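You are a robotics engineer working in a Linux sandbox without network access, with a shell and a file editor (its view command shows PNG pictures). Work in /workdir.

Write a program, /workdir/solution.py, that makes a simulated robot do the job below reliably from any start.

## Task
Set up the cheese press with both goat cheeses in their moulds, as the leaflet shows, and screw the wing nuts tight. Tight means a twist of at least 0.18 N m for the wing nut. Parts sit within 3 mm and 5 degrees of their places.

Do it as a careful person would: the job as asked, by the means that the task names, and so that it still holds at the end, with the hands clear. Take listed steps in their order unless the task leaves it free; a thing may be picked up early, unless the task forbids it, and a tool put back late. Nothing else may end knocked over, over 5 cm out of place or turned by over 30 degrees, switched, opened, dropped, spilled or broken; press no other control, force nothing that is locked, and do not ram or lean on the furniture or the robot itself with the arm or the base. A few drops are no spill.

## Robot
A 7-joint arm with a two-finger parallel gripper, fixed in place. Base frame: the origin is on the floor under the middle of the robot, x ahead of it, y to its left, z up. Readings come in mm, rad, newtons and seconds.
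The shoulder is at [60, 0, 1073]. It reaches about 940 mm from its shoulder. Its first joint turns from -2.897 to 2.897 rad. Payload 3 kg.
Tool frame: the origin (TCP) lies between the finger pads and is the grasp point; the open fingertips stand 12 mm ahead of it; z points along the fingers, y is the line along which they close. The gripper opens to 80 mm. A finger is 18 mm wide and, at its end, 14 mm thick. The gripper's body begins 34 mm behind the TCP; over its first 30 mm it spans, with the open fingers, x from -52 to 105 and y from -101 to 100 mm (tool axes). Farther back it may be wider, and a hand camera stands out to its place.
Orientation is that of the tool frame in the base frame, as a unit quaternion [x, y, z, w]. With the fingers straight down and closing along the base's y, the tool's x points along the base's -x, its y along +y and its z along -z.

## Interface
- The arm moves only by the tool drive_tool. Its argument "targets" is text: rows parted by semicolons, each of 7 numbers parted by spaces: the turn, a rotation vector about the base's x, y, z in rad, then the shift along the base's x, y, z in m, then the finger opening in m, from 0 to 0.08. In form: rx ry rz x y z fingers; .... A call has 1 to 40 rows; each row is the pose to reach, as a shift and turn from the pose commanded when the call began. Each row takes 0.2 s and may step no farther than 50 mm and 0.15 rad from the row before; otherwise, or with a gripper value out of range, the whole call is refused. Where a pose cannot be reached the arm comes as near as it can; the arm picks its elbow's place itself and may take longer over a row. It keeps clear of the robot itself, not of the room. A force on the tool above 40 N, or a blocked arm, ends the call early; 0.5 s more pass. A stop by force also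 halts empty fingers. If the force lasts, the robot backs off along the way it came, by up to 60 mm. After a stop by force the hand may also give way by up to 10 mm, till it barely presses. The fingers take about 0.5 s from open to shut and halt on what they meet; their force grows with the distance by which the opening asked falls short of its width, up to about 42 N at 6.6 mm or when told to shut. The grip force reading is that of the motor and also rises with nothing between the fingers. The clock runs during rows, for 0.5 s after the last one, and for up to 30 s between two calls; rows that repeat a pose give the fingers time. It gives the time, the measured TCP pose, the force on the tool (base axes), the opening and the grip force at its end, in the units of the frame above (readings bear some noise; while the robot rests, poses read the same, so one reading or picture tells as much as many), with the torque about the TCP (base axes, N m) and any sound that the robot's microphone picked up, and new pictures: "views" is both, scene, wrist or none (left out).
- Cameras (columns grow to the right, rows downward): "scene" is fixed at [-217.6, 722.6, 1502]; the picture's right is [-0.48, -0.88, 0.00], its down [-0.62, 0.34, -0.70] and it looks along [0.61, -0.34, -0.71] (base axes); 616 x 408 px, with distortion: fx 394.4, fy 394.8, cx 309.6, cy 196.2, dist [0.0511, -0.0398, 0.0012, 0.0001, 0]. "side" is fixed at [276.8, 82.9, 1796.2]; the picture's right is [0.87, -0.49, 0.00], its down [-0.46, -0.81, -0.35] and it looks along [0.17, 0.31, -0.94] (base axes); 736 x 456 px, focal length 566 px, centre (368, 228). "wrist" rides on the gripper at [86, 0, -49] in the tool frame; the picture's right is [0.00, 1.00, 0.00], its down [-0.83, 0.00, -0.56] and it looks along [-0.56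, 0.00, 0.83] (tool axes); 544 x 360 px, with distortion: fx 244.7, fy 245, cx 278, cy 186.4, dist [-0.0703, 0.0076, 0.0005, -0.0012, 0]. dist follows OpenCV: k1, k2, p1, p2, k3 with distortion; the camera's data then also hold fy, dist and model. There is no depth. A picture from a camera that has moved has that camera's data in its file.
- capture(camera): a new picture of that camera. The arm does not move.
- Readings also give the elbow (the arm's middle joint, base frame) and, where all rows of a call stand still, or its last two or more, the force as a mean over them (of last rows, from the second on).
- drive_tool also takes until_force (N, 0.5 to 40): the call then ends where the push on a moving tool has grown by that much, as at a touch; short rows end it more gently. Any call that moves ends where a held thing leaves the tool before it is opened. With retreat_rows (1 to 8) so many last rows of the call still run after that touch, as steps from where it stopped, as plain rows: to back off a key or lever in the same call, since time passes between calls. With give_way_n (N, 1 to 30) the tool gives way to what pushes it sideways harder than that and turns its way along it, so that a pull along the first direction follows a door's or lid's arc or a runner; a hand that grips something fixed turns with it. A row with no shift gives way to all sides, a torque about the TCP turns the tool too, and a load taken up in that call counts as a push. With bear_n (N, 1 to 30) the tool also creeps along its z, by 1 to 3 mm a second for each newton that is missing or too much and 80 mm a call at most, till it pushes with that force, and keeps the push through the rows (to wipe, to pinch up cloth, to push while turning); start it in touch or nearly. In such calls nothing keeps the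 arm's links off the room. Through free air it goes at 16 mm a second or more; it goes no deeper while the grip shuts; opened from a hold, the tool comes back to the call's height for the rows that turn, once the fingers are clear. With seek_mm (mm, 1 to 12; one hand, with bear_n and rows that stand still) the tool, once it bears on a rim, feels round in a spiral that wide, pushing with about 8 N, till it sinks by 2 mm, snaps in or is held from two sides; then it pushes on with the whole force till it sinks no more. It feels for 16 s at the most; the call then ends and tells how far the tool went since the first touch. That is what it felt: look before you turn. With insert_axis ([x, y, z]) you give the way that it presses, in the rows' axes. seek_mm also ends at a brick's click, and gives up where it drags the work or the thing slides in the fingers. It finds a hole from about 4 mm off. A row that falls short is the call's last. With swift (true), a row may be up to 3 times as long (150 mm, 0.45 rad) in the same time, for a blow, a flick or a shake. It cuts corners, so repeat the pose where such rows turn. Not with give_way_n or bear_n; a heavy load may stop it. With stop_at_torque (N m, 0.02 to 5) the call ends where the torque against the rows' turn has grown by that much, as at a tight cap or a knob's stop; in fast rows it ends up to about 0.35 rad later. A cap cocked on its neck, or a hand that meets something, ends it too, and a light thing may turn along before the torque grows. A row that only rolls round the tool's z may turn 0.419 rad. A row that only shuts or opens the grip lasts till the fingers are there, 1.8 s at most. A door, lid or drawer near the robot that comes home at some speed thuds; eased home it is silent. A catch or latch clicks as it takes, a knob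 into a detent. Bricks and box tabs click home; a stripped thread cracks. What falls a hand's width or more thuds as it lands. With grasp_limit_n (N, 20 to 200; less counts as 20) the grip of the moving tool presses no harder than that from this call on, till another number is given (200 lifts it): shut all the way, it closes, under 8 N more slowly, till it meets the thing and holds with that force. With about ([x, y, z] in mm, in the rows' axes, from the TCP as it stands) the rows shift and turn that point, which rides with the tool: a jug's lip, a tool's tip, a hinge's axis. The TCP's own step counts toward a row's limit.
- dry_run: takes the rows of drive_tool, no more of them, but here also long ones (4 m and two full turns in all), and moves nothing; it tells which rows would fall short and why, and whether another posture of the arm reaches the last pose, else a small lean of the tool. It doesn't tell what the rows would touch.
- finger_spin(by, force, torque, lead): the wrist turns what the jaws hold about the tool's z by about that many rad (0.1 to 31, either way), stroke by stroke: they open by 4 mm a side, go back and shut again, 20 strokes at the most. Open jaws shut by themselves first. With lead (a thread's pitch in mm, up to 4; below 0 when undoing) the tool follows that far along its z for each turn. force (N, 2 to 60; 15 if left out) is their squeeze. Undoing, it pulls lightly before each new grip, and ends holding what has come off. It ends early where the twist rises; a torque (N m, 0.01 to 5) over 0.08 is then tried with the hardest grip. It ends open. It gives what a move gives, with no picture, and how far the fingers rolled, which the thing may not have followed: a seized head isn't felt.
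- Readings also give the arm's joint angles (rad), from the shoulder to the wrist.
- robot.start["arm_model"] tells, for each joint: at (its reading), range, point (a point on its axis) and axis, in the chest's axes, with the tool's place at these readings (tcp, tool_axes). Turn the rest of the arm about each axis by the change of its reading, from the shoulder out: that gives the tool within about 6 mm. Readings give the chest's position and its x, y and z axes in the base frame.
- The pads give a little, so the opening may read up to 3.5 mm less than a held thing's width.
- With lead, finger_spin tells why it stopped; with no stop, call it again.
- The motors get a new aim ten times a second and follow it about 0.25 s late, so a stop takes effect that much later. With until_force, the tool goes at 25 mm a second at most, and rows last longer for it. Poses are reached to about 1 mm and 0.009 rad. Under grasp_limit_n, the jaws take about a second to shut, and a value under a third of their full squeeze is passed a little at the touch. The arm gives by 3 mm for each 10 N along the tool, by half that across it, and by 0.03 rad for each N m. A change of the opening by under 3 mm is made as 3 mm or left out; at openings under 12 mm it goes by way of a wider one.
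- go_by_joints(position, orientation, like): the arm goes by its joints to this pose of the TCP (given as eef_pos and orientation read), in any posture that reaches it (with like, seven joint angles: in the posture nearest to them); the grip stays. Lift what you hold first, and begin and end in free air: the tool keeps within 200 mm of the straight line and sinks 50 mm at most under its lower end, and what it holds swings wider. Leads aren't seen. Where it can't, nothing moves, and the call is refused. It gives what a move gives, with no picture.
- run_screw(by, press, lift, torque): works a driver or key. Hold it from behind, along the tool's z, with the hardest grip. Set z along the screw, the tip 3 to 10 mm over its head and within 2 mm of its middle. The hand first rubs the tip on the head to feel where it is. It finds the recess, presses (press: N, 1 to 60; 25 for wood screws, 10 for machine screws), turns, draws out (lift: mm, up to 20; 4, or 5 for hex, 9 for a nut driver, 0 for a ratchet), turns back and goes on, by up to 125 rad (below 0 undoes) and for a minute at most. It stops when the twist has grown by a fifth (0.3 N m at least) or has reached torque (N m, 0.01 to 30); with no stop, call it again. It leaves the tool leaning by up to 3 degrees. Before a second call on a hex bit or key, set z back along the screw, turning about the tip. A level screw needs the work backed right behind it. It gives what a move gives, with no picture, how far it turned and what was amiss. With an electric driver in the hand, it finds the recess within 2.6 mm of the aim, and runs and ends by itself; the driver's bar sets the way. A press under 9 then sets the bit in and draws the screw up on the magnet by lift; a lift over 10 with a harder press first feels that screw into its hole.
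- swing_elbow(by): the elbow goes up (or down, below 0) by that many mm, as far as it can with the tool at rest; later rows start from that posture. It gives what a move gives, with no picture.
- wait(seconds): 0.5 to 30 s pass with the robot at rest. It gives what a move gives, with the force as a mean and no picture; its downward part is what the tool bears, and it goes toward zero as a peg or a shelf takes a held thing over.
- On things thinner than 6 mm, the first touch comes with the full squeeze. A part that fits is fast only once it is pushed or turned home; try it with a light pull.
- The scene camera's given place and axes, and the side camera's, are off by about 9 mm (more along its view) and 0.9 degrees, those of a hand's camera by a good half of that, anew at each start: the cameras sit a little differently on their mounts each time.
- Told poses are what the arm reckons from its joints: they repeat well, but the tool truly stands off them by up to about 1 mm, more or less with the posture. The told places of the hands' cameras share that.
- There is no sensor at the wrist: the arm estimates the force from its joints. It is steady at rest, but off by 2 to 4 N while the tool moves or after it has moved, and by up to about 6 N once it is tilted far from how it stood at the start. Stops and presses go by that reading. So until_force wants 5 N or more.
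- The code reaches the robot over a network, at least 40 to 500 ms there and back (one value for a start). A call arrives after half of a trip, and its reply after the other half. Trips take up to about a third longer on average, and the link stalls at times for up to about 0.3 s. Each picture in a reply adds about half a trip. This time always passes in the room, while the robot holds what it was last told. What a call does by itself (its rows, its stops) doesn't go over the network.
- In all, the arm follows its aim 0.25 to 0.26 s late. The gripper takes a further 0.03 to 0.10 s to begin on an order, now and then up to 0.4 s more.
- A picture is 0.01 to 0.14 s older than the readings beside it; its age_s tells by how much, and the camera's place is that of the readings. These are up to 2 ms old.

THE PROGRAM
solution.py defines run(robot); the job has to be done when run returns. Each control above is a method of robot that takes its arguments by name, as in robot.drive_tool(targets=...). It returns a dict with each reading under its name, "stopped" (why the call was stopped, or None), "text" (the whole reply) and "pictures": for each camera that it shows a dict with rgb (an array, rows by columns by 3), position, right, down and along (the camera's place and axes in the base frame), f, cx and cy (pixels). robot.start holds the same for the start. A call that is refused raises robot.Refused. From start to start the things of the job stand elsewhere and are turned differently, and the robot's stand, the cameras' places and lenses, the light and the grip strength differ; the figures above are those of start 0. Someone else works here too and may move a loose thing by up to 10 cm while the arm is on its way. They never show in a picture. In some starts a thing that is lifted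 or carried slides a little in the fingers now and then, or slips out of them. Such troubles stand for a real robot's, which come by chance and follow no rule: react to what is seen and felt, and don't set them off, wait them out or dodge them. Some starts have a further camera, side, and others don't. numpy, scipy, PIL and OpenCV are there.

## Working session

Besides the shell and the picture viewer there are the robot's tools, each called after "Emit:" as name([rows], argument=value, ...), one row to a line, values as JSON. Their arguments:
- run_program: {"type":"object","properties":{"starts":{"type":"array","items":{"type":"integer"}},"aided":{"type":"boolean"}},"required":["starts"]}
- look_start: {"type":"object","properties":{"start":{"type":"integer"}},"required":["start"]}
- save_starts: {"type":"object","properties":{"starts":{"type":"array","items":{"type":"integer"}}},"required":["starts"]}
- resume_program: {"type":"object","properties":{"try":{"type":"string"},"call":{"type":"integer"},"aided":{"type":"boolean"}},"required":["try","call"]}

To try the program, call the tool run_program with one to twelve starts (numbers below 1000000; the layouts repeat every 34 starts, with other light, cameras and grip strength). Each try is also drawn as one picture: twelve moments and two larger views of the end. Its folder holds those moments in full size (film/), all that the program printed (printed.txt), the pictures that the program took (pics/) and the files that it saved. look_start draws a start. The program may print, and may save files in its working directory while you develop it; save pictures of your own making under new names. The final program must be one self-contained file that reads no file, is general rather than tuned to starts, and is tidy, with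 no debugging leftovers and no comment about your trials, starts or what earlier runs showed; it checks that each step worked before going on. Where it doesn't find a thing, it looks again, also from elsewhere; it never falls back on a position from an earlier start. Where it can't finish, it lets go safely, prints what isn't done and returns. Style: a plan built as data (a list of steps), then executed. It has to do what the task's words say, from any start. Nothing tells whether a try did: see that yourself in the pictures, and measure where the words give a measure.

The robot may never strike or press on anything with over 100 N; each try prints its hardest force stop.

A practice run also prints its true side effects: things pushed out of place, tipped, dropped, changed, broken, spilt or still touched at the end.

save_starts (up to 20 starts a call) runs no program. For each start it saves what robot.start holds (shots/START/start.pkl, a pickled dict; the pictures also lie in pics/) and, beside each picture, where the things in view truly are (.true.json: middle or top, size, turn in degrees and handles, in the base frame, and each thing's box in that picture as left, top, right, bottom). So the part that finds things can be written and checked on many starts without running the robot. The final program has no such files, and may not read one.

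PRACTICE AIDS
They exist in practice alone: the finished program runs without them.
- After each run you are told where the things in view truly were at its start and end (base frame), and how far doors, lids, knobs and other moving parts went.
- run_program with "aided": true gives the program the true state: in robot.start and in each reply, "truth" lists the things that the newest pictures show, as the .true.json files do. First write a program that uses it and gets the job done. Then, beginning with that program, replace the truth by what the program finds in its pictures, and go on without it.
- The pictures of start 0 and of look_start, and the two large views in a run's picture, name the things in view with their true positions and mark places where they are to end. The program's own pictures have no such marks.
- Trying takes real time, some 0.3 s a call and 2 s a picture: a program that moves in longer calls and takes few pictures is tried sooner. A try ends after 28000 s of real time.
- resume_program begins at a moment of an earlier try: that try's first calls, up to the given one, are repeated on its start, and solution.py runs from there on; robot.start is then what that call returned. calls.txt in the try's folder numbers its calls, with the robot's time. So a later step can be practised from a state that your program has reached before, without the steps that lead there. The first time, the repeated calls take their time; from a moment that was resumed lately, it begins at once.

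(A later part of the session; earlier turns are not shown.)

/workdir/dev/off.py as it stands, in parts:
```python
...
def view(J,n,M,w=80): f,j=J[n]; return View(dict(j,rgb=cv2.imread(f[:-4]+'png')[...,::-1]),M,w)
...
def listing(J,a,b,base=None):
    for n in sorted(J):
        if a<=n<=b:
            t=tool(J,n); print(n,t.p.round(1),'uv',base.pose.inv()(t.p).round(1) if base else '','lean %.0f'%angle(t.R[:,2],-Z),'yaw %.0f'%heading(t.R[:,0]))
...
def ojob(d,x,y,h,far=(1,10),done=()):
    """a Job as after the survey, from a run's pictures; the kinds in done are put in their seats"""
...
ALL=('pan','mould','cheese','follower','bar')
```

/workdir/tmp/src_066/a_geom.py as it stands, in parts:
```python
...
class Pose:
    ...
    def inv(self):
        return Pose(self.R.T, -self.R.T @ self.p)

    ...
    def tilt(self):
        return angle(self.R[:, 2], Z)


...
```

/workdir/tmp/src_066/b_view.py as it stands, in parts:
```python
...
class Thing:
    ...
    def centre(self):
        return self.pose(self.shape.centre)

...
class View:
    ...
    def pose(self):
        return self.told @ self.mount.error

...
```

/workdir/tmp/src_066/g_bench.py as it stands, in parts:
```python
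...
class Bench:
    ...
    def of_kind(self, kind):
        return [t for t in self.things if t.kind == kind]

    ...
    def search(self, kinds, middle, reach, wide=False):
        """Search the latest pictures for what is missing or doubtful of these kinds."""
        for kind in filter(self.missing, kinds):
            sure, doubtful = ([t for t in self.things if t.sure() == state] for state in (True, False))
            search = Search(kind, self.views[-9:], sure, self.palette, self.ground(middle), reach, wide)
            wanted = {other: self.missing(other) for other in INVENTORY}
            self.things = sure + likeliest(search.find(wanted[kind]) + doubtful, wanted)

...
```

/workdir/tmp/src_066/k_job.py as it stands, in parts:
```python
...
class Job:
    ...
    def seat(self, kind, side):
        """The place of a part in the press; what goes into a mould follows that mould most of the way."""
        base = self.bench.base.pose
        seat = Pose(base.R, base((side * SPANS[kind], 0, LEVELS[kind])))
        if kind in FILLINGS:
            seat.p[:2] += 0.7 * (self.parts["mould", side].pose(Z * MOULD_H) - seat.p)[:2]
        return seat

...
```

View /workdir/tmp/s.png

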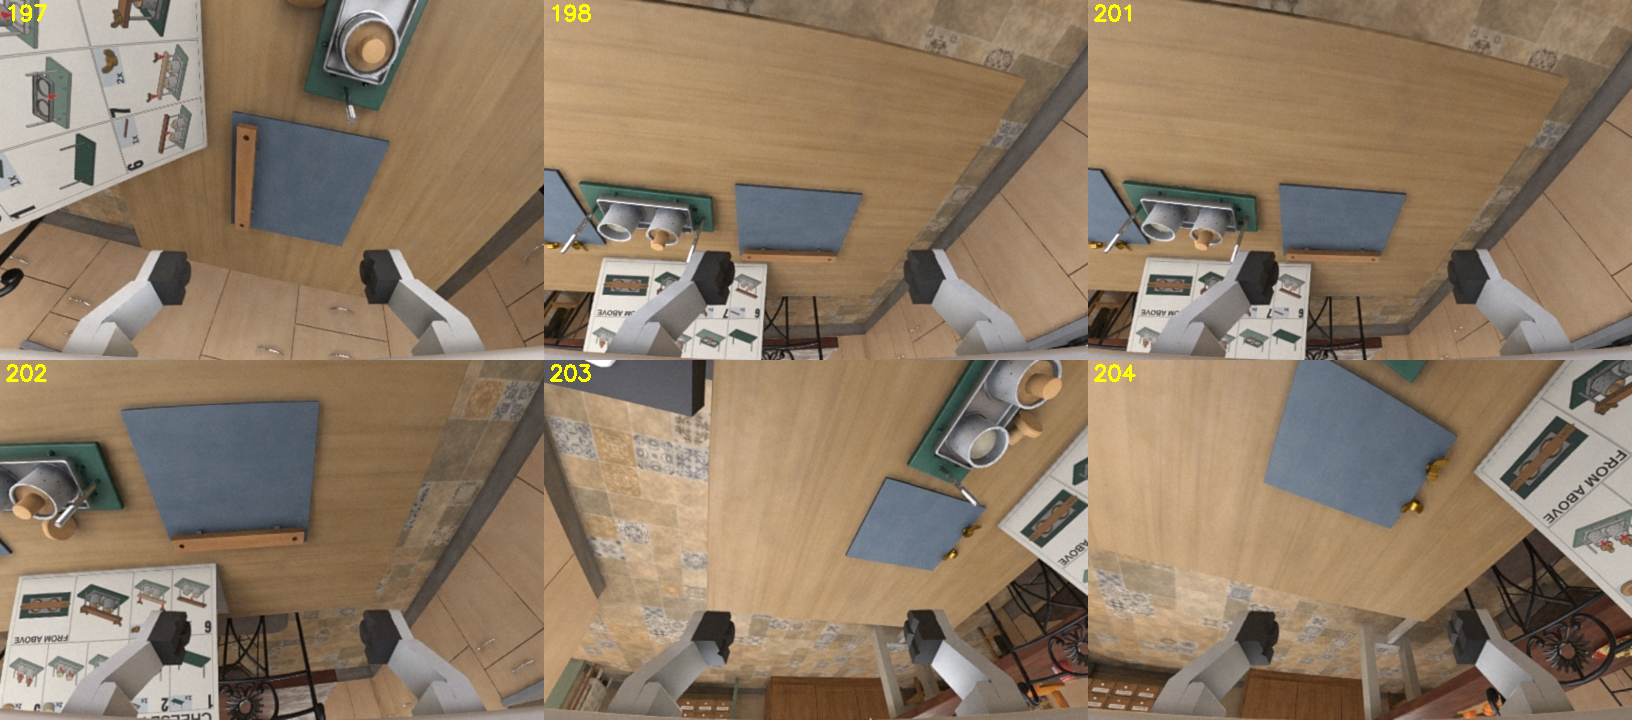

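```bash
cd /workdir && export OMP_NUM_THREADS=1 OPENBLAS_NUM_THREADS=1; grep -n "def distance" -A14 src/a_geom.py; cat > tmp/a.py <<'E'
import sys,resource,time,tracemalloc; sys.path.insert(0,'dev')
from off import *
job,J=ojob('066_start226',550,7,-94,done=('pan','mould','cheese'))
B=job.bench
f=B.of_kind('follower'); f[0].pose=job.seat('follower',-1); job.parts['follower',-1]=f[0]; B.things.remove(f[1])
B.views=[view(J,n,job.hand.mount) for n in (191,192,193,194,196,197,201,202,203,204)]
tracemalloc.start()
for wide in (False,True):
    tracemalloc.reset_peak()
    t=time.time(); B.search(['follower'],B.base.pose(Y*40),(570,330),wide); print(wide,time.time()-t,[x>>20 for x in tracemalloc.get_traced_memory()],[(t.centre().round(),round(t.pose.tilt()),round(t.quality,2)) for t in B.of_kind('follower')],flush=True)
E
(ulimit -v 3500000; python3 tmp/a.py 2>&1 | tail -8); cat > tmp/a.py <<'E'
import sys; sys.path.insert(0,'dev')
from off import *
job,J=ojob('066_start233',533,-83,-88,done=ALL)
for t in job.bench.things: print(t.kind,job.bench.base.pose.inv()(t.pose.p).round(0),round(t.pose.tilt()),round(t.quality,2))
listing(J,175,420,job.bench.base)
E
python3 tmp/a.py | cut -d' ' -f1,2- | sed 's/\[[^]]*\] uv//' | awk '{$1=$1};1' | paste -sd';' | fold -w 4000
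```

```text
90:    def distance(self, points):
91-        return (points @ self.planes[:, :3].T + self.planes[:, 3]).max(-1)
92-
93-
94-def lathe(profile, at=(0, 0), sides=36):
95-    a = np.arange(sides) * 2 * np.pi / sides
96-    even = 2 / (1 + np.cos(np.pi / sides))
97-    return Convex([(at[0] + r * even * c, at[1] + r * even * s, z)
98-                   for r, z in profile for c, s in zip(np.cos(a), np.sin(a))])
99-
100-
101-def cylinder(radius, z0, z1, at=(0, 0), sides=36):
102-    return lathe([(radius, z0), (radius, z1)], at, sides)
103-
104-
--
138:    def distance(self, points, hollow=False):
139-        """About how far the points lie outside the shape, taken as solid or with its hollows."""
140-        return np.min([np.max([body.distance(points)] + [-h.distance(points) for h in hollows if hollow], axis=0)
141-                       for body, *hollows in self.solids], axis=0)
142-
143-    def hides(self, points, eye, slack=0.25):
144-        hidden = np.zeros(len(points), bool)
145-        for body, *hollows in self.solids:
146-            enter, leave = body.span(points, eye, -slack)
147-            hit = leave > enter
148-            for hollow in hollows:
149-                h_enter, h_leave = hollow.span(points, eye, slack)
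150-                hit &= (h_enter > enter) | (h_leave < leave)
151-            hidden |= hit
152-        return hidden
False 29.37627673149109 [15, 36] [(array([553.,  48., 817.]), 0, np.float64(0.81)), (array([630.,   4., 764.]), 21, np.float64(0.3))]
True 37.94450616836548 [30, 1620] [(array([553.,  48., 817.]), 0, np.float64(0.81)), (array([313., 569., 787.]), 137, np.float64(0.39))]
base [0. 0. 0.] 0 0.8;leaflet [ 18. 229. 0.] 0 0.89;mould [-42. -0. 18.] 0 0.85;mould [42. 0. 19.] 0 0.85;cheese [-42. 0. 23.] 0 0.9;cheese [42. 0. 23.] 0 0.85;pan [ 0. 0. 15.] 0 0.7;follower [-42. 0. 57.] 0 0.84;follower [42. 0. 57.] 0 0.83;bar [ 0. -0. 97.] 0 0.82;nut [339. 163. 9.] 94 0.73;nut [248. 174. 10.] 92 0.67;mould board [-286. 66. -0.] 0 0.8;curd board [253. 41. 0.] 0 0.84;175 [-435.8 81.7 39.9] lean 1 yaw 1;184 [ 14.5 0.4 152.7] lean 0 yaw -88;189 [ 14.9 -0.2 162.7] lean 1 yaw -88;190 [239.3 143.3 74.6] lean 20 yaw -89;191 [253.4 161.1 80.3] lean 0 yaw -27;192 [245.2 147.2 44.5] lean 0 yaw -173;201 [276.5 72.1 37.4] lean 1 yaw -122;205 [275.2 71.8 68.5] lean 1 yaw -122;206 [266. 92.6 88.3] lean 0 yaw -112;207 [271.5 94. 88.9] lean 0 yaw 148;209 [271.4 94.1 88.9] lean 0 yaw 148;210 [275.9 92.1 52.6] lean 0 yaw -89;221 [-101. 27.8 196.1] lean 20 yaw 161;222 [-107.2 -24.2 198.5] lean 20 yaw -97;224 [-36.3 -70.5 291.3] lean 20 yaw -97;225 [-61.3 50.2 305.7] lean 0 yaw -38;226 [-124.5 0.6 316.4] lean 20 yaw 161;227 [135.2 -47.6 308.2] lean 10 yaw -118;228 [-113.9 10.2 309.1] lean 10 yaw -87;229 [ 351.6 -112.4 308. ] lean 10 yaw -144;231 [ 103.5 -186.3 315.3] lean 10 yaw 100;232 [173.3 34.6 315.1] lean 10 yaw 114;233 [-278.5 -394.1 358.4] lean 10 yaw -175;235 [-278.7 -394.1 358.4] lean 10 yaw -175;236 [-373.6 -80.4 307.5] lean 10 yaw 176;238 [-81. 193. 77.5] lean 20 yaw 119;240 [-89.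 192.8 77.8] lean 20 yaw -118;243 [-104.5 4.4 202.4] lean 0 yaw -158;244 [-107. 24.1 197.7] lean 20 yaw -97;245 [-45.2 30.2 306.2] lean 20 yaw -116;247 [-100.9 -66.2 306.1] lean 0 yaw -178;248 [-159.9 28. 305.5] lean 20 yaw 121;249 [-97.2 -18.1 153.7] lean 20 yaw 140;251 [-101.9 -18.3 153.9] lean 20 yaw -136;252 [-102.9 28.8 155.3] lean 20 yaw -60;253 [-103.9 9.2 158.7] lean 0 yaw -118;254 [-57.2 -44. 262.2] lean 0 yaw -138;255 [-34.6 77.2 248.4] lean 20 yaw -79;256 [-142.4 19.2 268.8] lean 20 yaw 140;258 [-13.4 28.6 155.2] lean 20 yaw 111;259 [-23.1 -16. 157.2] lean 20 yaw 151;263 [341.1 140.4 75.3] lean 20 yaw 66;264 [352. 166.9 80. ] lean 0 yaw 166;265 [367.3 160.1 44.1] lean 0 yaw -95;267 [367.5 160. 44.6] lean 0 yaw -95;276 [346.9 163.5 80.4] lean 0 yaw -94;277 [352.6 166.1 79.8] lean 0 yaw 166;278 [357.1 96.7 184. ] lean 0 yaw -174;280 [285.7 168.1 183.2] lean 0 yaw 86;281 [352.2 163.6 194.7] lean 20 yaw -34;283 [352.3 163.5 194.9] lean 20 yaw -34;284 [319.6 163.4 75.1] lean 20 yaw -53;285 [321.2 170.7 75.7] lean 20 yaw -150;286 [337.6 189.2 45.3] lean 0 yaw 165;297 [ 81.8 88.1 170.2] lean 20 yaw -109;301 [ 81.6 88.1 170.3] lean 20 yaw -109;302 [ 17.9 -12.7 176.3] lean 0 yaw -170;303 [-42. 91.1 177.2] lean 20 yaw 109;305 [-42.2 91.4 177.2] lean 20 yaw 109;306 [-70.8 99.9 74.3] lean 20 yaw 118;307 [-78.1 101.4 74.4] lean 20 yaw -139;308 [-18.3 28.9 156.2] lean 20 yaw -146;309 [-16.7 21.1 160.1] lean 20 yaw -8;313 [-79.7 98.1 76.6] lean 20 yaw -81;314 [-75. 103.8 74.2] lean 20 yaw 179;315 [-75. 86.6 44.5] lean 0 yaw -2;323 [-24.3 -3.4 165.7] lean 0 yaw -7;324 [-33. -24. 161.6] lean 20 yaw -69;325 [-24.4 -16.5 145.6] lean 35 yaw 180;330 [-24.3 -16.6 145.9] lean 35 yaw 180;337 [-22.7 -26.3 166. ] lean 20 yaw -167;338 [-17.5 -29.8 168.2] lean 20 yaw 91;339 [-77.8 -15.8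 276.4] lean 20 yaw 110;340 [ -36.3 -118.5 276.1] lean 0 yaw 172;341 [ 35. -35.1 276.3] lean 20 yaw -127;342 [135.6 -47.6 308.6] lean 10 yaw -118;344 [ 351. -112.8 308.2] lean 10 yaw -143;345 [-114.2 11.2 308.1] lean 10 yaw -87;346 [-279.3 -391.9 359.3] lean 10 yaw -175;348 [-279. -391.8 358.8] lean 10 yaw -175;349 [-373.7 -86.6 315.3] lean 10 yaw 176;350 [ 109.9 -184.7 308. ] lean 10 yaw 100;352 [ 109.5 -184.7 307.7] lean 10 yaw 100;353 [179.5 37.5 308. ] lean 10 yaw 113;354 [-69.4 102.2 73.4] lean 20 yaw 118;356 [-76.6 104.6 73.2] lean 20 yaw -139
```

```bash
cd /workdir; ls; wc -l src/*
```

```text
build.sh
cover.sh
dev
mk.sh
mkfull.sh
mkrest.sh
pics
runs
shots
solution.py
src
start0
tmp
   161 src/a_geom.py
   221 src/b_view.py
    66 src/c_shapes.py
   201 src/d_find.py
   158 src/e_arm.py
   154 src/f_room.py
   258 src/g_bench.py
   102 src/h_grips.py
   341 src/i_moves.py
    88 src/j_screw.py
   180 src/k_job.py
    46 src/z_run.py
  1976 total
```

```bash
cd /workdir; cat src/d_find.py
```

```text
# ---------------------------------------------------------------- finding things

class Palette:
    """The colours of the materials, as mean and spread of the tint, taken relative to the green of the base."""
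    TINTS = {
        "table": ((0.71, 0.213, 0.22), (0.07, 0.02, 0.2)),
        "base": ((0.02, 0.0, 0.0), (0.16, 0.07, 0.4)),
        "board": ((0.03, 0.223, 0.0), (0.06, 0.02, 0.25)),
        "leaflet": ((0.29, 0.227, 0.6), (0.06, 0.025, 0.22)),
        "pan": ((0.235, 0.243, 0.2), (0.055, 0.02, 0.35)),
        "mould": ((0.165, 0.235, 0.4), (0.055, 0.02, 0.4)),
        "cheese": ((0.39, 0.206, 0.68), (0.085, 0.022, 0.27)),
        "follower": ((0.78, 0.221, 0.4), (0.1, 0.02, 0.24)),
        "bar": ((0.87, 0.246, 0.05), (0.09, 0.022, 0.24)),
        "nut": ((1.25, 0.04, 0.0), (0.3, 0.09, 0.5)),
    }

    def __init__(self):
        self.green, self.tints = np.array([-0.28, -0.245, 4.67]), dict(self.TINTS)

    def adapt(self, base, views):
        """Take the light's colour from the base, and the table's colour from the strip before it."""
        def tint(xs, ys, z):
            points = base.pose([(x, y, z) for x in np.linspace(*xs, 15) for y in np.linspace(*ys, 6)])
            return np.median(np.vstack([sample(v.tint, v.project(points[v.unobstructed(points)])) for v in views]), 0)
        self.green = tint((-80, 80), (-40, 40), BASE_H)
        self.tints["table"] = (tint((-250, 250), (-170, -100), 0) - self.green, self.TINTS["table"][1])

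    def share(self, kind, tint):
        """How likely the tints are those of that kind of thing rather than of what it lies on."""
        def closeness(name):
            mean, spread = self.tints[name]
            return np.exp(-0.5 * np.square((tint - np.float32(self.green + mean)) / np.float32(spread)).sum(-1))
        material = kind.split()[-1]
        return closeness(material) / (sum(closeness(name) for name in {material, "table", "board"}) + 0.04)

    def match(self, thing, views, others):
        """The mean share of the thing's own colour over what the views show of it."""
        points = thing.pose(thing.shape.core)
        others = [o for o in others if o is not thing]
        tints = [sample(v.tint, v.project(points[v.unobstructed(points, others)])) for v in views]
        shares = self.share(thing.kind, np.vstack(tints + [np.zeros((0, 3))]))
        return shares.mean() if len(shares) else 0.0


class Search:
    """Looks for one kind of thing within reach (along x and y) of a pose on the table.

    A wide search also looks on top of and among the other things, and for any attitude."""
    CELL = 3.0

    def __init__(self, kind, views, others, palette, middle, reach, wide=False):
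        self.kind, self.views, self.others, self.palette, self.middle = kind, views, list(others), palette, middle
        cells = np.mgrid[-reach[0]:reach[0]:self.CELL, -reach[1]:reach[1]:self.CELL, :1]
        self.grid = np.moveaxis(cells, 0, -1)[:, :, 0]
        hiding = [other for other in others
                  if (other.kind in (kind, "leaflet") if wide else "board" not in other.kind or "board" in kind)]
        frees = [1.0 - view.cover(hiding) for view in views]
        self.votes = [np.float32(np.dstack([palette.share(kind, view.tint) * free, free]))
                      for view, free in zip(views, frees)]
        self.guesses = [self.anywhere] if wide else ([self.upright] * bool(KINDS[kind].sections)
                                                     + [self.tumbled] * bool(KINDS[kind].tumbles))

    def overhead(self, z):
        """What the views agree on at that height: the share of the colour, and the edges' doubled direction."""
        total = np.zeros(self.grid.shape[:2] + (4,), np.float32)
        points = self.middle(self.grid + Z * z)
        for view, vote in zip(self.views, self.votes):
            uv = view.project(points)
            seen, shades = sample(vote, uv) * view.inside(uv)[..., None], sample(view.shades, uv)
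            gx, gy = (cv2.Scharr(shades, cv2.CV_32F, *d, scale=1 / 32) for d in ((0, 1), (1, 0)))
            xx, yy, xy = (cv2.transform(a * b, np.ones((1, 3))) for a, b in ((gx, gx), (gy, gy), (gx, gy)))
            gain = seen[..., 1] / (xx + yy + 0.05 ** 2)
            total += np.dstack([seen, (xx - yy) * gain, 2 * xy * gain])
        return [total[..., i] / (total[..., 1] + 0.5) for i in (0, 2, 3)]

    def peaks(self, score, least):
        found = np.argwhere((score == cv2.dilate(score, np.ones((9, 9)))) & (score > max(least, 0.12 * score.max())))
        return sorted(map(tuple, found), key=lambda peak: -score[peak])[:6]

    def upright(self):
        """Groups of poses to start from, around the places where the shape's cross-sections match."""
        kind = KINDS[self.kind]
        half = int(min(kind.shape.radius * 1.2 + 15, 230) / self.CELL)
        patch = np.moveaxis(np.mgrid[-half:half + 1, -half:half + 1, :1], 0, -1).reshape(-1, 3) * self.CELL
        scores = np.zeros((len(kind.levels), len(kind.yaws)) + self.grid.shape[:2], np.float32)
        for z in kind.sections:
            layers = [self.overhead(level + z) for level in kind.levels]
            section = np.float32(kind.shape.distance(patch + Z * z)).reshape(2 * half + 1, -1)
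            for i, yaw in enumerate(kind.yaws):
                distance = cv2.warpAffine(section, cv2.getRotationMatrix2D((half, half), yaw, 1), section.shape,
                                          borderValue=99)
                nx, ny = np.gradient(distance.clip(None, 20), self.CELL)
                inside, ring = distance < self.CELL / 2, (distance > 4) & (distance < 14)
                band = np.exp(-0.5 * (distance / 2.5) ** 2)
                band /= (band * (nx * nx + ny * ny)).sum()
                filling = inside / inside.sum() - 0.5 * ring / ring.sum()
                kernels = filling, band * (nx * nx - ny * ny), band * 2 * nx * ny
                for j, layer in enumerate(layers):
                    colour, a, b = (cv2.filter2D(image, -1, kernel, borderType=cv2.BORDER_CONSTANT)
                                    for image, kernel in zip(layer, kernels))
                    scores[j, i] += colour.clip(0) * (a + b + 0.03).clip(0)
        for x, y in self.peaks(scores.max((0, 1)), 0.01):
            j, i = np.unravel_index(scores[..., x, y].argmax(), scores.shape[:2])
            poses = [self.middle @ Pose(turn(Z, kind.yaws[i]), self.grid[x, y] + Z * level) for level in kind.levels]
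            yield leanings(self.kind, poses.pop(j)) + poses, max(5, kind.shape.radius / 22)

    def tumbled(self):
        """Groups of poses to start from, as the thing may lie on level ground, around the patches of its colour."""
        shape = KINDS[self.kind].shape
        height = BOARD_H / 2 + 0.4 * shape.radius
        patches = cv2.GaussianBlur(self.overhead(height)[0], (0, 0), 0.45 * shape.radius / self.CELL)
        for peak in self.peaks(patches, 0.12):
            yield attitudes(self.kind, self.middle(self.grid[peak] + Z * height), KINDS[self.kind].tumbles), 9

    def anywhere(self):
        """Groups of poses to start from, in all attitudes, around the clouds of the thing's colour in space."""
        shape, heights = KINDS[self.kind].shape, np.arange(6.0, 140, 6)
        shares = ndimage.gaussian_filter(np.stack([self.overhead(z)[0] for z in heights], -1), (1, 1, 0.5))
        points = self.middle(self.grid[:, :, None] + Z * heights[:, None])
        lit = shares > max(0.2, 0.55 * shares.max())
        for other in self.others:
            lit[lit] = other.shape.distance(other.pose.inv()(points[lit]), True) > 2
        clouds = ndimage.label(lit)[0]
        for label, _ in Counter(clouds[lit]).most_common(4):
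            cloud = points[clouds == label]
            centre = np.average(cloud, 0, shares[clouds == label] ** 3)
            if KINDS[self.kind].tumbles:
                yield all_attitudes(self.kind, centre), 9
            else:
                along = np.linalg.svd(cloud - centre, full_matrices=False)[2][0]
                R = turn(Z, heading(along)) @ turn(Y, angle(along, Z) - 90)
                yield leanings(self.kind, Pose(R, centre - R @ shape.centre)), 12

    def find(self, count):
        """Up to so many things that the views bear out."""
        shape, found = KINDS[self.kind].shape, []
        for poses, reach in chain(*(guess() for guess in self.guesses)):
            if all(np.linalg.norm(t.centre() - poses[0](shape.centre)) > 0.7 * shape.radius for t in found if t.sure()):
                thing = best_fit(self.kind, poses, self.views, self.others, self.palette, reach)
                if thing.quality > 0.3 and not thing.clashes(self.others):
                    found = likeliest(found + [thing], {self.kind: count})
            if len(found) == count and found[-1].sure():
                break
        return found


def likeliest(things, counts):
    """The best borne out of the things: none in another's room, and no more of a kind than counts allows."""
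    kept = []
    for thing in sorted(things, key=lambda t: -t.quality):
        if sum(t.kind == thing.kind for t in kept) < counts[thing.kind] and not thing.clashes(kept):
            kept.append(thing)
    return kept


def leanings(kind, pose):
    """The pose, and others near it: slid along its length, leaning as on a board's edge, or rolled over."""
    length, width, height = KINDS[kind].shape.corners.max(0)
    top, middle = Pose(p=Z * height), Pose(p=Z * height / 2)
    slides = [Pose(p=X * k * length / 14) for k in (-3, -2, -1, 1, 2, 3) if length > 90]
    leans = [top @ Pose(turn(X, 220 * i / width) @ turn(Y, 260 * j / length)) @ top.inv()
             for i in range(-2, 3) for j in range(-2, 3) if 0 < i * i + j * j < 8 and not KINDS[kind].flat]
    rolled = [pose.shifted(Z * rise) @ middle @ Pose(turn(X, roll)) @ middle.inv()
              for roll in range(45, 136, 15) for rise in (-8, 4, 12) if kind == "bar"]
    return [pose] + [pose @ change for change in slides + leans] + rolled


def attitudes(kind, centre, tilts, rolls=(0,)):
    """Poses of a thing with its middle there, at these tilts and rolls and all headings."""
    turns = [turn(Z, yaw) @ turn(X, tilt) @ turn(Z, roll) for tilt in tilts
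             for yaw, roll in (product(range(0, 360, 30), rolls) if tilt % 180 else product(range(0, 180, 30), [0]))]
    return [Pose(R, centre - R @ KINDS[kind].shape.centre) for R in turns]


def all_attitudes(kind, centre):
    return attitudes(kind, centre, range(0, 181, 30), range(0, 180, 45 if kind == "nut" else 180))


def best_views(thing, views, count=5):
    """The views that show most of the thing, from nearest."""
    points = thing.pose(thing.shape.core)
    worth = [v.unobstructed(points).mean() / np.linalg.norm(v.pose().p - thing.centre()) for v in views]
    return [views[i] for i in np.argsort(worth)[::-1][:count] if worth[i] > 0.25 * max(worth)]


def best_fit(kind, poses, views, others, palette, reach=5):
    """The thing, fitted from each of the poses, at the one whose edges and colour the views bear out best."""
    trials = [Thing(kind, pose) for pose in poses]
    views = best_views(trials[0], views)
    for reaches, keep in (((reach, 0.75 * reach, 3.5), 6), ((3.5, 3, 2, 1.4, 1, 1), 1)):
        for thing in trials:
            fit([thing], views, others, reaches)
            thing.quality = support(thing, views, others)[0] * min(1, palette.match(thing, views, others) / 0.5) ** 0.5
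        trials = sorted(trials, key=lambda thing: -thing.quality)[:keep]
    best = trials[0]
    if kind in REVERSIBLE and best.pose.tilt() > 90:
        best.pose = best.reversed()
    return best
```

```bash
cd /workdir; cat src/g_bench.py
```

```text
# ---------------------------------------------------------------- what stands where

INVENTORY = {"base": 1, "leaflet": 1, "mould": 2, "cheese": 2, "pan": 1, "follower": 2, "bar": 1, "nut": 2,
             "mould board": 1, "curd board": 1}


class Bench:
    """The things on the table, kept up to date from the hand camera's pictures."""
    SWEEPS = [([], 0, 0, False), ([(-300, 60), (0, 90), (290, 70)], 70, 10, False),
              ([(-380, 150), (-330, -120), (0, -140), (330, -120), (380, 150)], -30, 10, False), ([], 0, 0, True)]

    def __init__(self, hand):
        self.hand, self.arm, self.palette = hand, hand.arm, Palette()
        self.things, self.views, self.table_z = [], [], TABLE_Z
        self.base = None

    def of_kind(self, kind):
        return [t for t in self.things if t.kind == kind]

    def others(self, thing):
        return [t for t in self.things if t is not thing]

    def relief(self, without=None):
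        return Relief(self.others(without), self.table_z)

    def ground(self, p):
        """A level pose on the table under p, turned as the press is."""
        return Pose(turn(Z, heading(self.base.pose.R[:, 0])), (p[0], p[1], self.table_z))

    def travel(self, goal, relief, load=None, **options):
        way = route(self.hand, goal, relief, load)
        if way is None:
            raise Setback("there is no clear way for the hand")
        stopped = self.hand.drive(way + [goal], **options)
        if stopped:
            raise Setback(f"the hand was stopped on its way ({stopped})")
        self.hand.raise_elbow()

    def go(self, goal, relief=None, opening=None):
        """Move to the goal and take a picture there."""
        self.hand.opening = self.hand.opening if opening is None else opening
        self.travel(goal, relief or self.relief(), views="wrist")
        self.views.append(self.hand.look())
        return self.views[-1]

    def look_at(self, target, distance, relief=None, unlike=(), subject=None, along=(0, 0, 0)):
        """Take a picture of the target from about that far.

        It is best taken from another side than the poses in unlike, with the subject in sight, and along that line."""
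        relief = relief or self.relief()
        poses = [viewpoint(self.arm, target, distance * k, yaw, lean) for k in (1, 1.25, 1.6, 2.1)
                 for yaw in range(-80, 190, 20) for lean in (-20, 0, 20, 40)]
        joints, slack, room = relief.postures(self.arm, poses)
        eyes = np.array([pose(NOMINAL_MOUNT.p) for pose in poses]) - target
        costs = np.linalg.norm(eyes, axis=1) / distance * 2 + 0.25 * np.abs(joints - self.hand.joints).max(1)
        costs += 4 * (0.72 - unit(eyes)[:, 2]).clip(0) - 4 * np.abs(unit(eyes) @ along)
        for pose in unlike:
            costs += 6 * (unit(eyes) @ unit(pose(NOMINAL_MOUNT.p) - target) - 0.7).clip(0)
        clear = (slack > 0.2) & (room >= 18) & (relief.finger_room(poses, OPEN, np.inf) >= 18)
        order = [i for i in np.argsort(costs) if clear[i]]
        if subject:
            points = subject.pose(subject.shape.core)
            shown = {i: unhidden(points, eyes[i] + target, self.others(subject)).mean() for i in order[:40]}
            order = sorted(shown, key=lambda i: costs[i] - 3 * shown[i])
        for i in order[:6]:
            if route(self.hand, poses[i], relief):
                return self.go(poses[i], relief, opening=OPEN)
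        raise Setback("there is no place to look from")

    def overlook(self, zones, yaw, lean):
        """Take a picture of each zone from above everything."""
        ceiling = Relief([], self.table_z, LEAFLET_H)
        for zone in sorted(zones, key=lambda z: np.linalg.norm(z - self.hand.pose.p)):
            poses = [viewpoint(self.arm, zone, distance, yaw, lean) for distance in range(300, 640, 10)]
            slack = self.arm.solve(poses)[1]
            high = [pose for pose, s in zip(poses, slack) if pose.p[2] > self.table_z + LEAFLET_H + 42 and s > 0.05]
            relief = self.relief() if self.of_kind("leaflet") else ceiling
            if high and route(self.hand, high[0], relief):
                self.go(high[0], relief, opening=OPEN)

    def find_base(self):
        ceiling = Relief([], self.table_z, LEAFLET_H)
        self.hand.line(self.hand.pose.shifted(Z * max(1100 - self.hand.pose.p[2], 1)))
        for azimuth, radius in ((15, 430), (-25, 480), (55, 480), (15, 620), (-70, 430), (100, 430)):
            spot = self.arm.shoulder * (1, 1, 0) + turn(Z, azimuth) @ X * radius
            self.go(self.arm.upright_at(spot + Z * 1130), ceiling)
            middle = Pose(turn(Z, azimuth), spot * 1.1 + Z * TABLE_Z)
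            for base in Search("base", self.views[-2:], [], self.palette, middle, (380, 560)).find(1):
                away = base.pose.R[:, 1] @ (base.pose.p - self.arm.shoulder) > 0
                base.pose = Pose(turn(Z, heading(base.pose.R[:, 0]) + 180 * (not away)), (*base.pose.p[:2], TABLE_Z))
                return base
        raise Setback("the press's base is nowhere to be seen")

    def survey(self):
        """Find the base, learn on it how the camera sits, and find everything else."""
        self.base = self.find_base()
        self.things = [self.base]
        zones = self.base.pose([(-290, 40, 0), (0, 40, 0), (270, 50, 0)])
        self.overlook(zones, 0, 0)
        self.overlook(zones, 140, 20)
        fit([self.base], self.views, reaches=(20, 16, 12, 9, 6, 4, 3, 2), mount=self.hand.mount)
        self.palette.adapt(self.base, self.views)
        self.complete(["leaflet"])
        far_views, close = list(self.views), []
        relief = Relief(self.things, self.table_z, LOOSE_HEIGHT if self.of_kind("leaflet") else LEAFLET_H)
        for _ in range(3):
            close.append(self.look_at(self.base.pose(Z * 45), 210, relief, [view.tool() for view in close]))
        fit([self.base], self.views, reaches=(8, 6, 4, 3, 2, 2, 1.5, 1, 1), mount=self.hand.mount)
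        self.base.quality = support(self.base, close)[0]
        if not self.base.sure():
            raise Setback("the pictures of the base do not agree with one another")
        self.views = far_views
        self.complete(INVENTORY)

    def missing(self, kind):
        return INVENTORY[kind] - sum(t.sure() for t in self.of_kind(kind))

    def search(self, kinds, middle, reach, wide=False):
        """Search the latest pictures for what is missing or doubtful of these kinds."""
        for kind in filter(self.missing, kinds):
            sure, doubtful = ([t for t in self.things if t.sure() == state] for state in (True, False))
            search = Search(kind, self.views[-9:], sure, self.palette, self.ground(middle), reach, wide)
            wanted = {other: self.missing(other) for other in INVENTORY}
            self.things = sure + likeliest(search.find(wanted[kind]) + doubtful, wanted)

    def complete(self, kinds):
        """Search the pictures for what is missing of these kinds, and take more of them while anything is."""
        for zones, yaw, lean, wide in self.SWEEPS:
            if any(map(self.missing, kinds)):
                self.overlook([self.base.pose((u, v, 0)) for u, v in zones], yaw, lean)
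                self.search(kinds, self.base.pose(Y * 40), (570, 330), wide)

    def refit(self, thing, hold, held):
        """Fit a thing to the pictures, and tell how well the latest bears it out (None: it does not show there)."""
        others = self.others(thing) + list(held)
        if support(thing, self.views[-1:], others)[1] < 2 * thing.shape.radius:
            return None
        trial = Thing(thing.kind, thing.pose)
        fit([trial], best_views(thing, self.views), others, (3, 2, 1.4, 1, 1), hold)
        share = support(trial, self.views[-1:], others)[0]
        if share > 0.35:
            self.move(thing, trial.pose, self.riders(thing))
        return share

    def on_base(self, thing):
        return (np.abs(self.base.pose.inv()(thing.centre())[:2]) < (120, 55)).all()

    def riders(self, thing):
        """The things that go wherever this one goes, with their poses on it."""
        return {t: thing.pose.inv() @ t.pose for t in self.others(thing) if thing is self.base and self.on_base(t)}

    def move(self, thing, pose, riders):
        thing.pose = pose
        for rider, seat in riders.items():
            rider.pose = pose @ seat

    def review(self, thing, hold=3.0, held=()):
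        """Check in the latest picture that the thing is where it was."""
        share = self.refit(thing, hold, held)
        if share is not None and share < 0.4:
            thing.quality = 0.0
            raise Setback(f"the {thing.kind} is not where it was")
        self.settle(thing)

    def settle(self, thing):
        """Pictures tell a small nut's distance poorly, so move it along their line of sight onto level ground."""
        if thing.kind == "nut":
            points = thing.pose(thing.shape.skin)
            ground = self.relief(thing).heights(points)[:, 0]
            gap = points[:, 2].min() - ground.max()
            sight = sum(unit(view.pose().p - thing.centre()) for view in self.views[-3:])
            if np.ptp(ground) < 1 and ground.max() < self.table_z + BASE_H + 1 and 0.4 < abs(gap) < 4.5:
                thing.pose = thing.pose.shifted(sight / sight[2] * (np.sign(gap) * 0.4 - gap))

    def inspect(self, thing):
        """Look at a thing closely from two sides, and tell whether it is about where it was."""
        self.views = []
        for _ in range(2):
            self.look_at(thing.centre(), 130 + 0.6 * thing.shape.radius, None, [v.tool() for v in self.views], thing)
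        if self.on_base(thing):
            self.refit(self.base, 20, ())
        kind, centre = KINDS[thing.kind], thing.centre()
        if kind.sections and (thing.pose.tilt() < 40 or not kind.tumbles):
            likely = leanings(thing.kind, thing.pose)
        else:
            likely = [thing.pose] + attitudes(thing.kind, centre, kind.tumbles)
        for poses in [likely] + [all_attitudes(thing.kind, centre)] * bool(kind.tumbles):
            found = best_fit(thing.kind, poses, self.views, self.others(thing), self.palette)
            if found.sure():
                swapped = thing.kind == "mould" and found.pose.R[:, 2] @ thing.pose.R[:, 2] < 0
                thing.pose, thing.quality = found.reversed() if swapped else found.pose, found.quality
                empty = all(np.linalg.norm(other.centre() - thing.centre()) > 25 for other in self.of_kind("cheese"))
                if thing.kind == "mould" and empty and not self.find_mouth(thing):
                    self.look_at(thing.centre(), 150, subject=thing, along=thing.pose.R[:, 2])
                    self.find_mouth(thing)
                self.settle(thing)
                return True
        return False

    def find_mouth(self, mould):
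        """Both ends of a mould have one outline, but drain holes show in the open one. Tell whether an end was seen."""
        disc = [(x, y, MOULD_H) for x, y in product(np.arange(-20, 20.1, 0.8), repeat=2) if np.hypot(x, y) < 20]
        ends = mould.pose, mould.reversed()
        for view, (near, far) in product(self.views, (ends, ends[::-1])):
            facing = angle(view.pose().p - near(Z * MOULD_H), near.R[:, 2]) < 66
            if facing and view.unobstructed(near(disc), self.others(mould)).all():
                mould.pose = near if view.specks(near(disc)).max() > 0.075 else far
                return True
        return False

    def refind(self, thing):
        """Look for a thing that is not where it was: nearby first, then everywhere."""
        print(f"Looking for the {thing.kind} again.")
        self.things, self.views = self.others(thing), []
        twins = [t for t in self.of_kind(thing.kind) if t.sure()]
        try:
            relief = Relief(self.things, self.table_z, LOOSE_HEIGHT)
            for _ in range(3):
                self.look_at(thing.centre(), 270, relief, [view.tool() for view in self.views])
            for wide in (False, True):
                self.search([thing.kind], thing.centre(), [150 + thing.shape.radius] * 2, wide)
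            self.complete([thing.kind])
        finally:
            found = [t for t in self.of_kind(thing.kind) if t.quality and t not in twins][:1]
            self.things = [t for t in self.things if t not in found] + [thing]
        if not found or np.hypot(*(found[0].centre() - self.arm.shoulder)[:2]) > REACH:
            raise Setback(f"the {thing.kind} is nowhere to be seen within reach")
        thing.pose = found[0].pose

    def locate(self, thing):
        """Bring a thing's pose up to date, wherever it has got to."""
        known, last, thing.quality = thing.quality, thing.pose, 0.0
        riders = self.riders(thing)
        if not (known and self.inspect(thing)):
            self.refind(thing)
            if thing is self.base and thing.pose.R[:, 0] @ last.R[:, 0] < 0:
                thing.pose = thing.pose @ Pose(turn(Z, 180))
            self.move(thing, thing.pose, riders)
            if not self.inspect(thing):
                self.move(thing, last, riders)
                raise Setback(f"what looked like the {thing.kind} is not it")
        self.move(thing, thing.pose, riders)

    def clearings(self, thing, relief):
        """Level spots beside and before the press, those near the thing and within easy reach first."""
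        spots = self.base.pose([(x, y, 0) for x in range(-360, 361, 30) for y in range(-90, 91, 30)])
        disc = [turn(Z, bearing) @ X * radius for radius in range(0, 49, 8) for bearing in range(0, 360, 15)]
        heights = relief.heights(spots[:, None] + disc)
        spots[:, 2] = heights[..., 0].mean(1)
        level = heights[..., 3].max(1) - heights[..., 0].min(1) < 2.5
        spots = spots[level & (spots[:, 2] < self.table_z + BOARD_H + 3)]
        hands = [[self.arm.upright_at(spot + Z * 16, yaw) for spot in spots] for yaw in (0, 90)]
        cramped = sum(relief.postures(self.arm, poses)[2] < 9 for poses in hands if poses)
        reach = np.linalg.norm((spots - self.arm.shoulder)[:, :2], axis=1)
        way = np.linalg.norm(spots - thing.pose.p, axis=1)
        return spots[np.argsort(way + 3 * (np.abs(reach - 560) - 120).clip(0) + 400 * cramped)]
```

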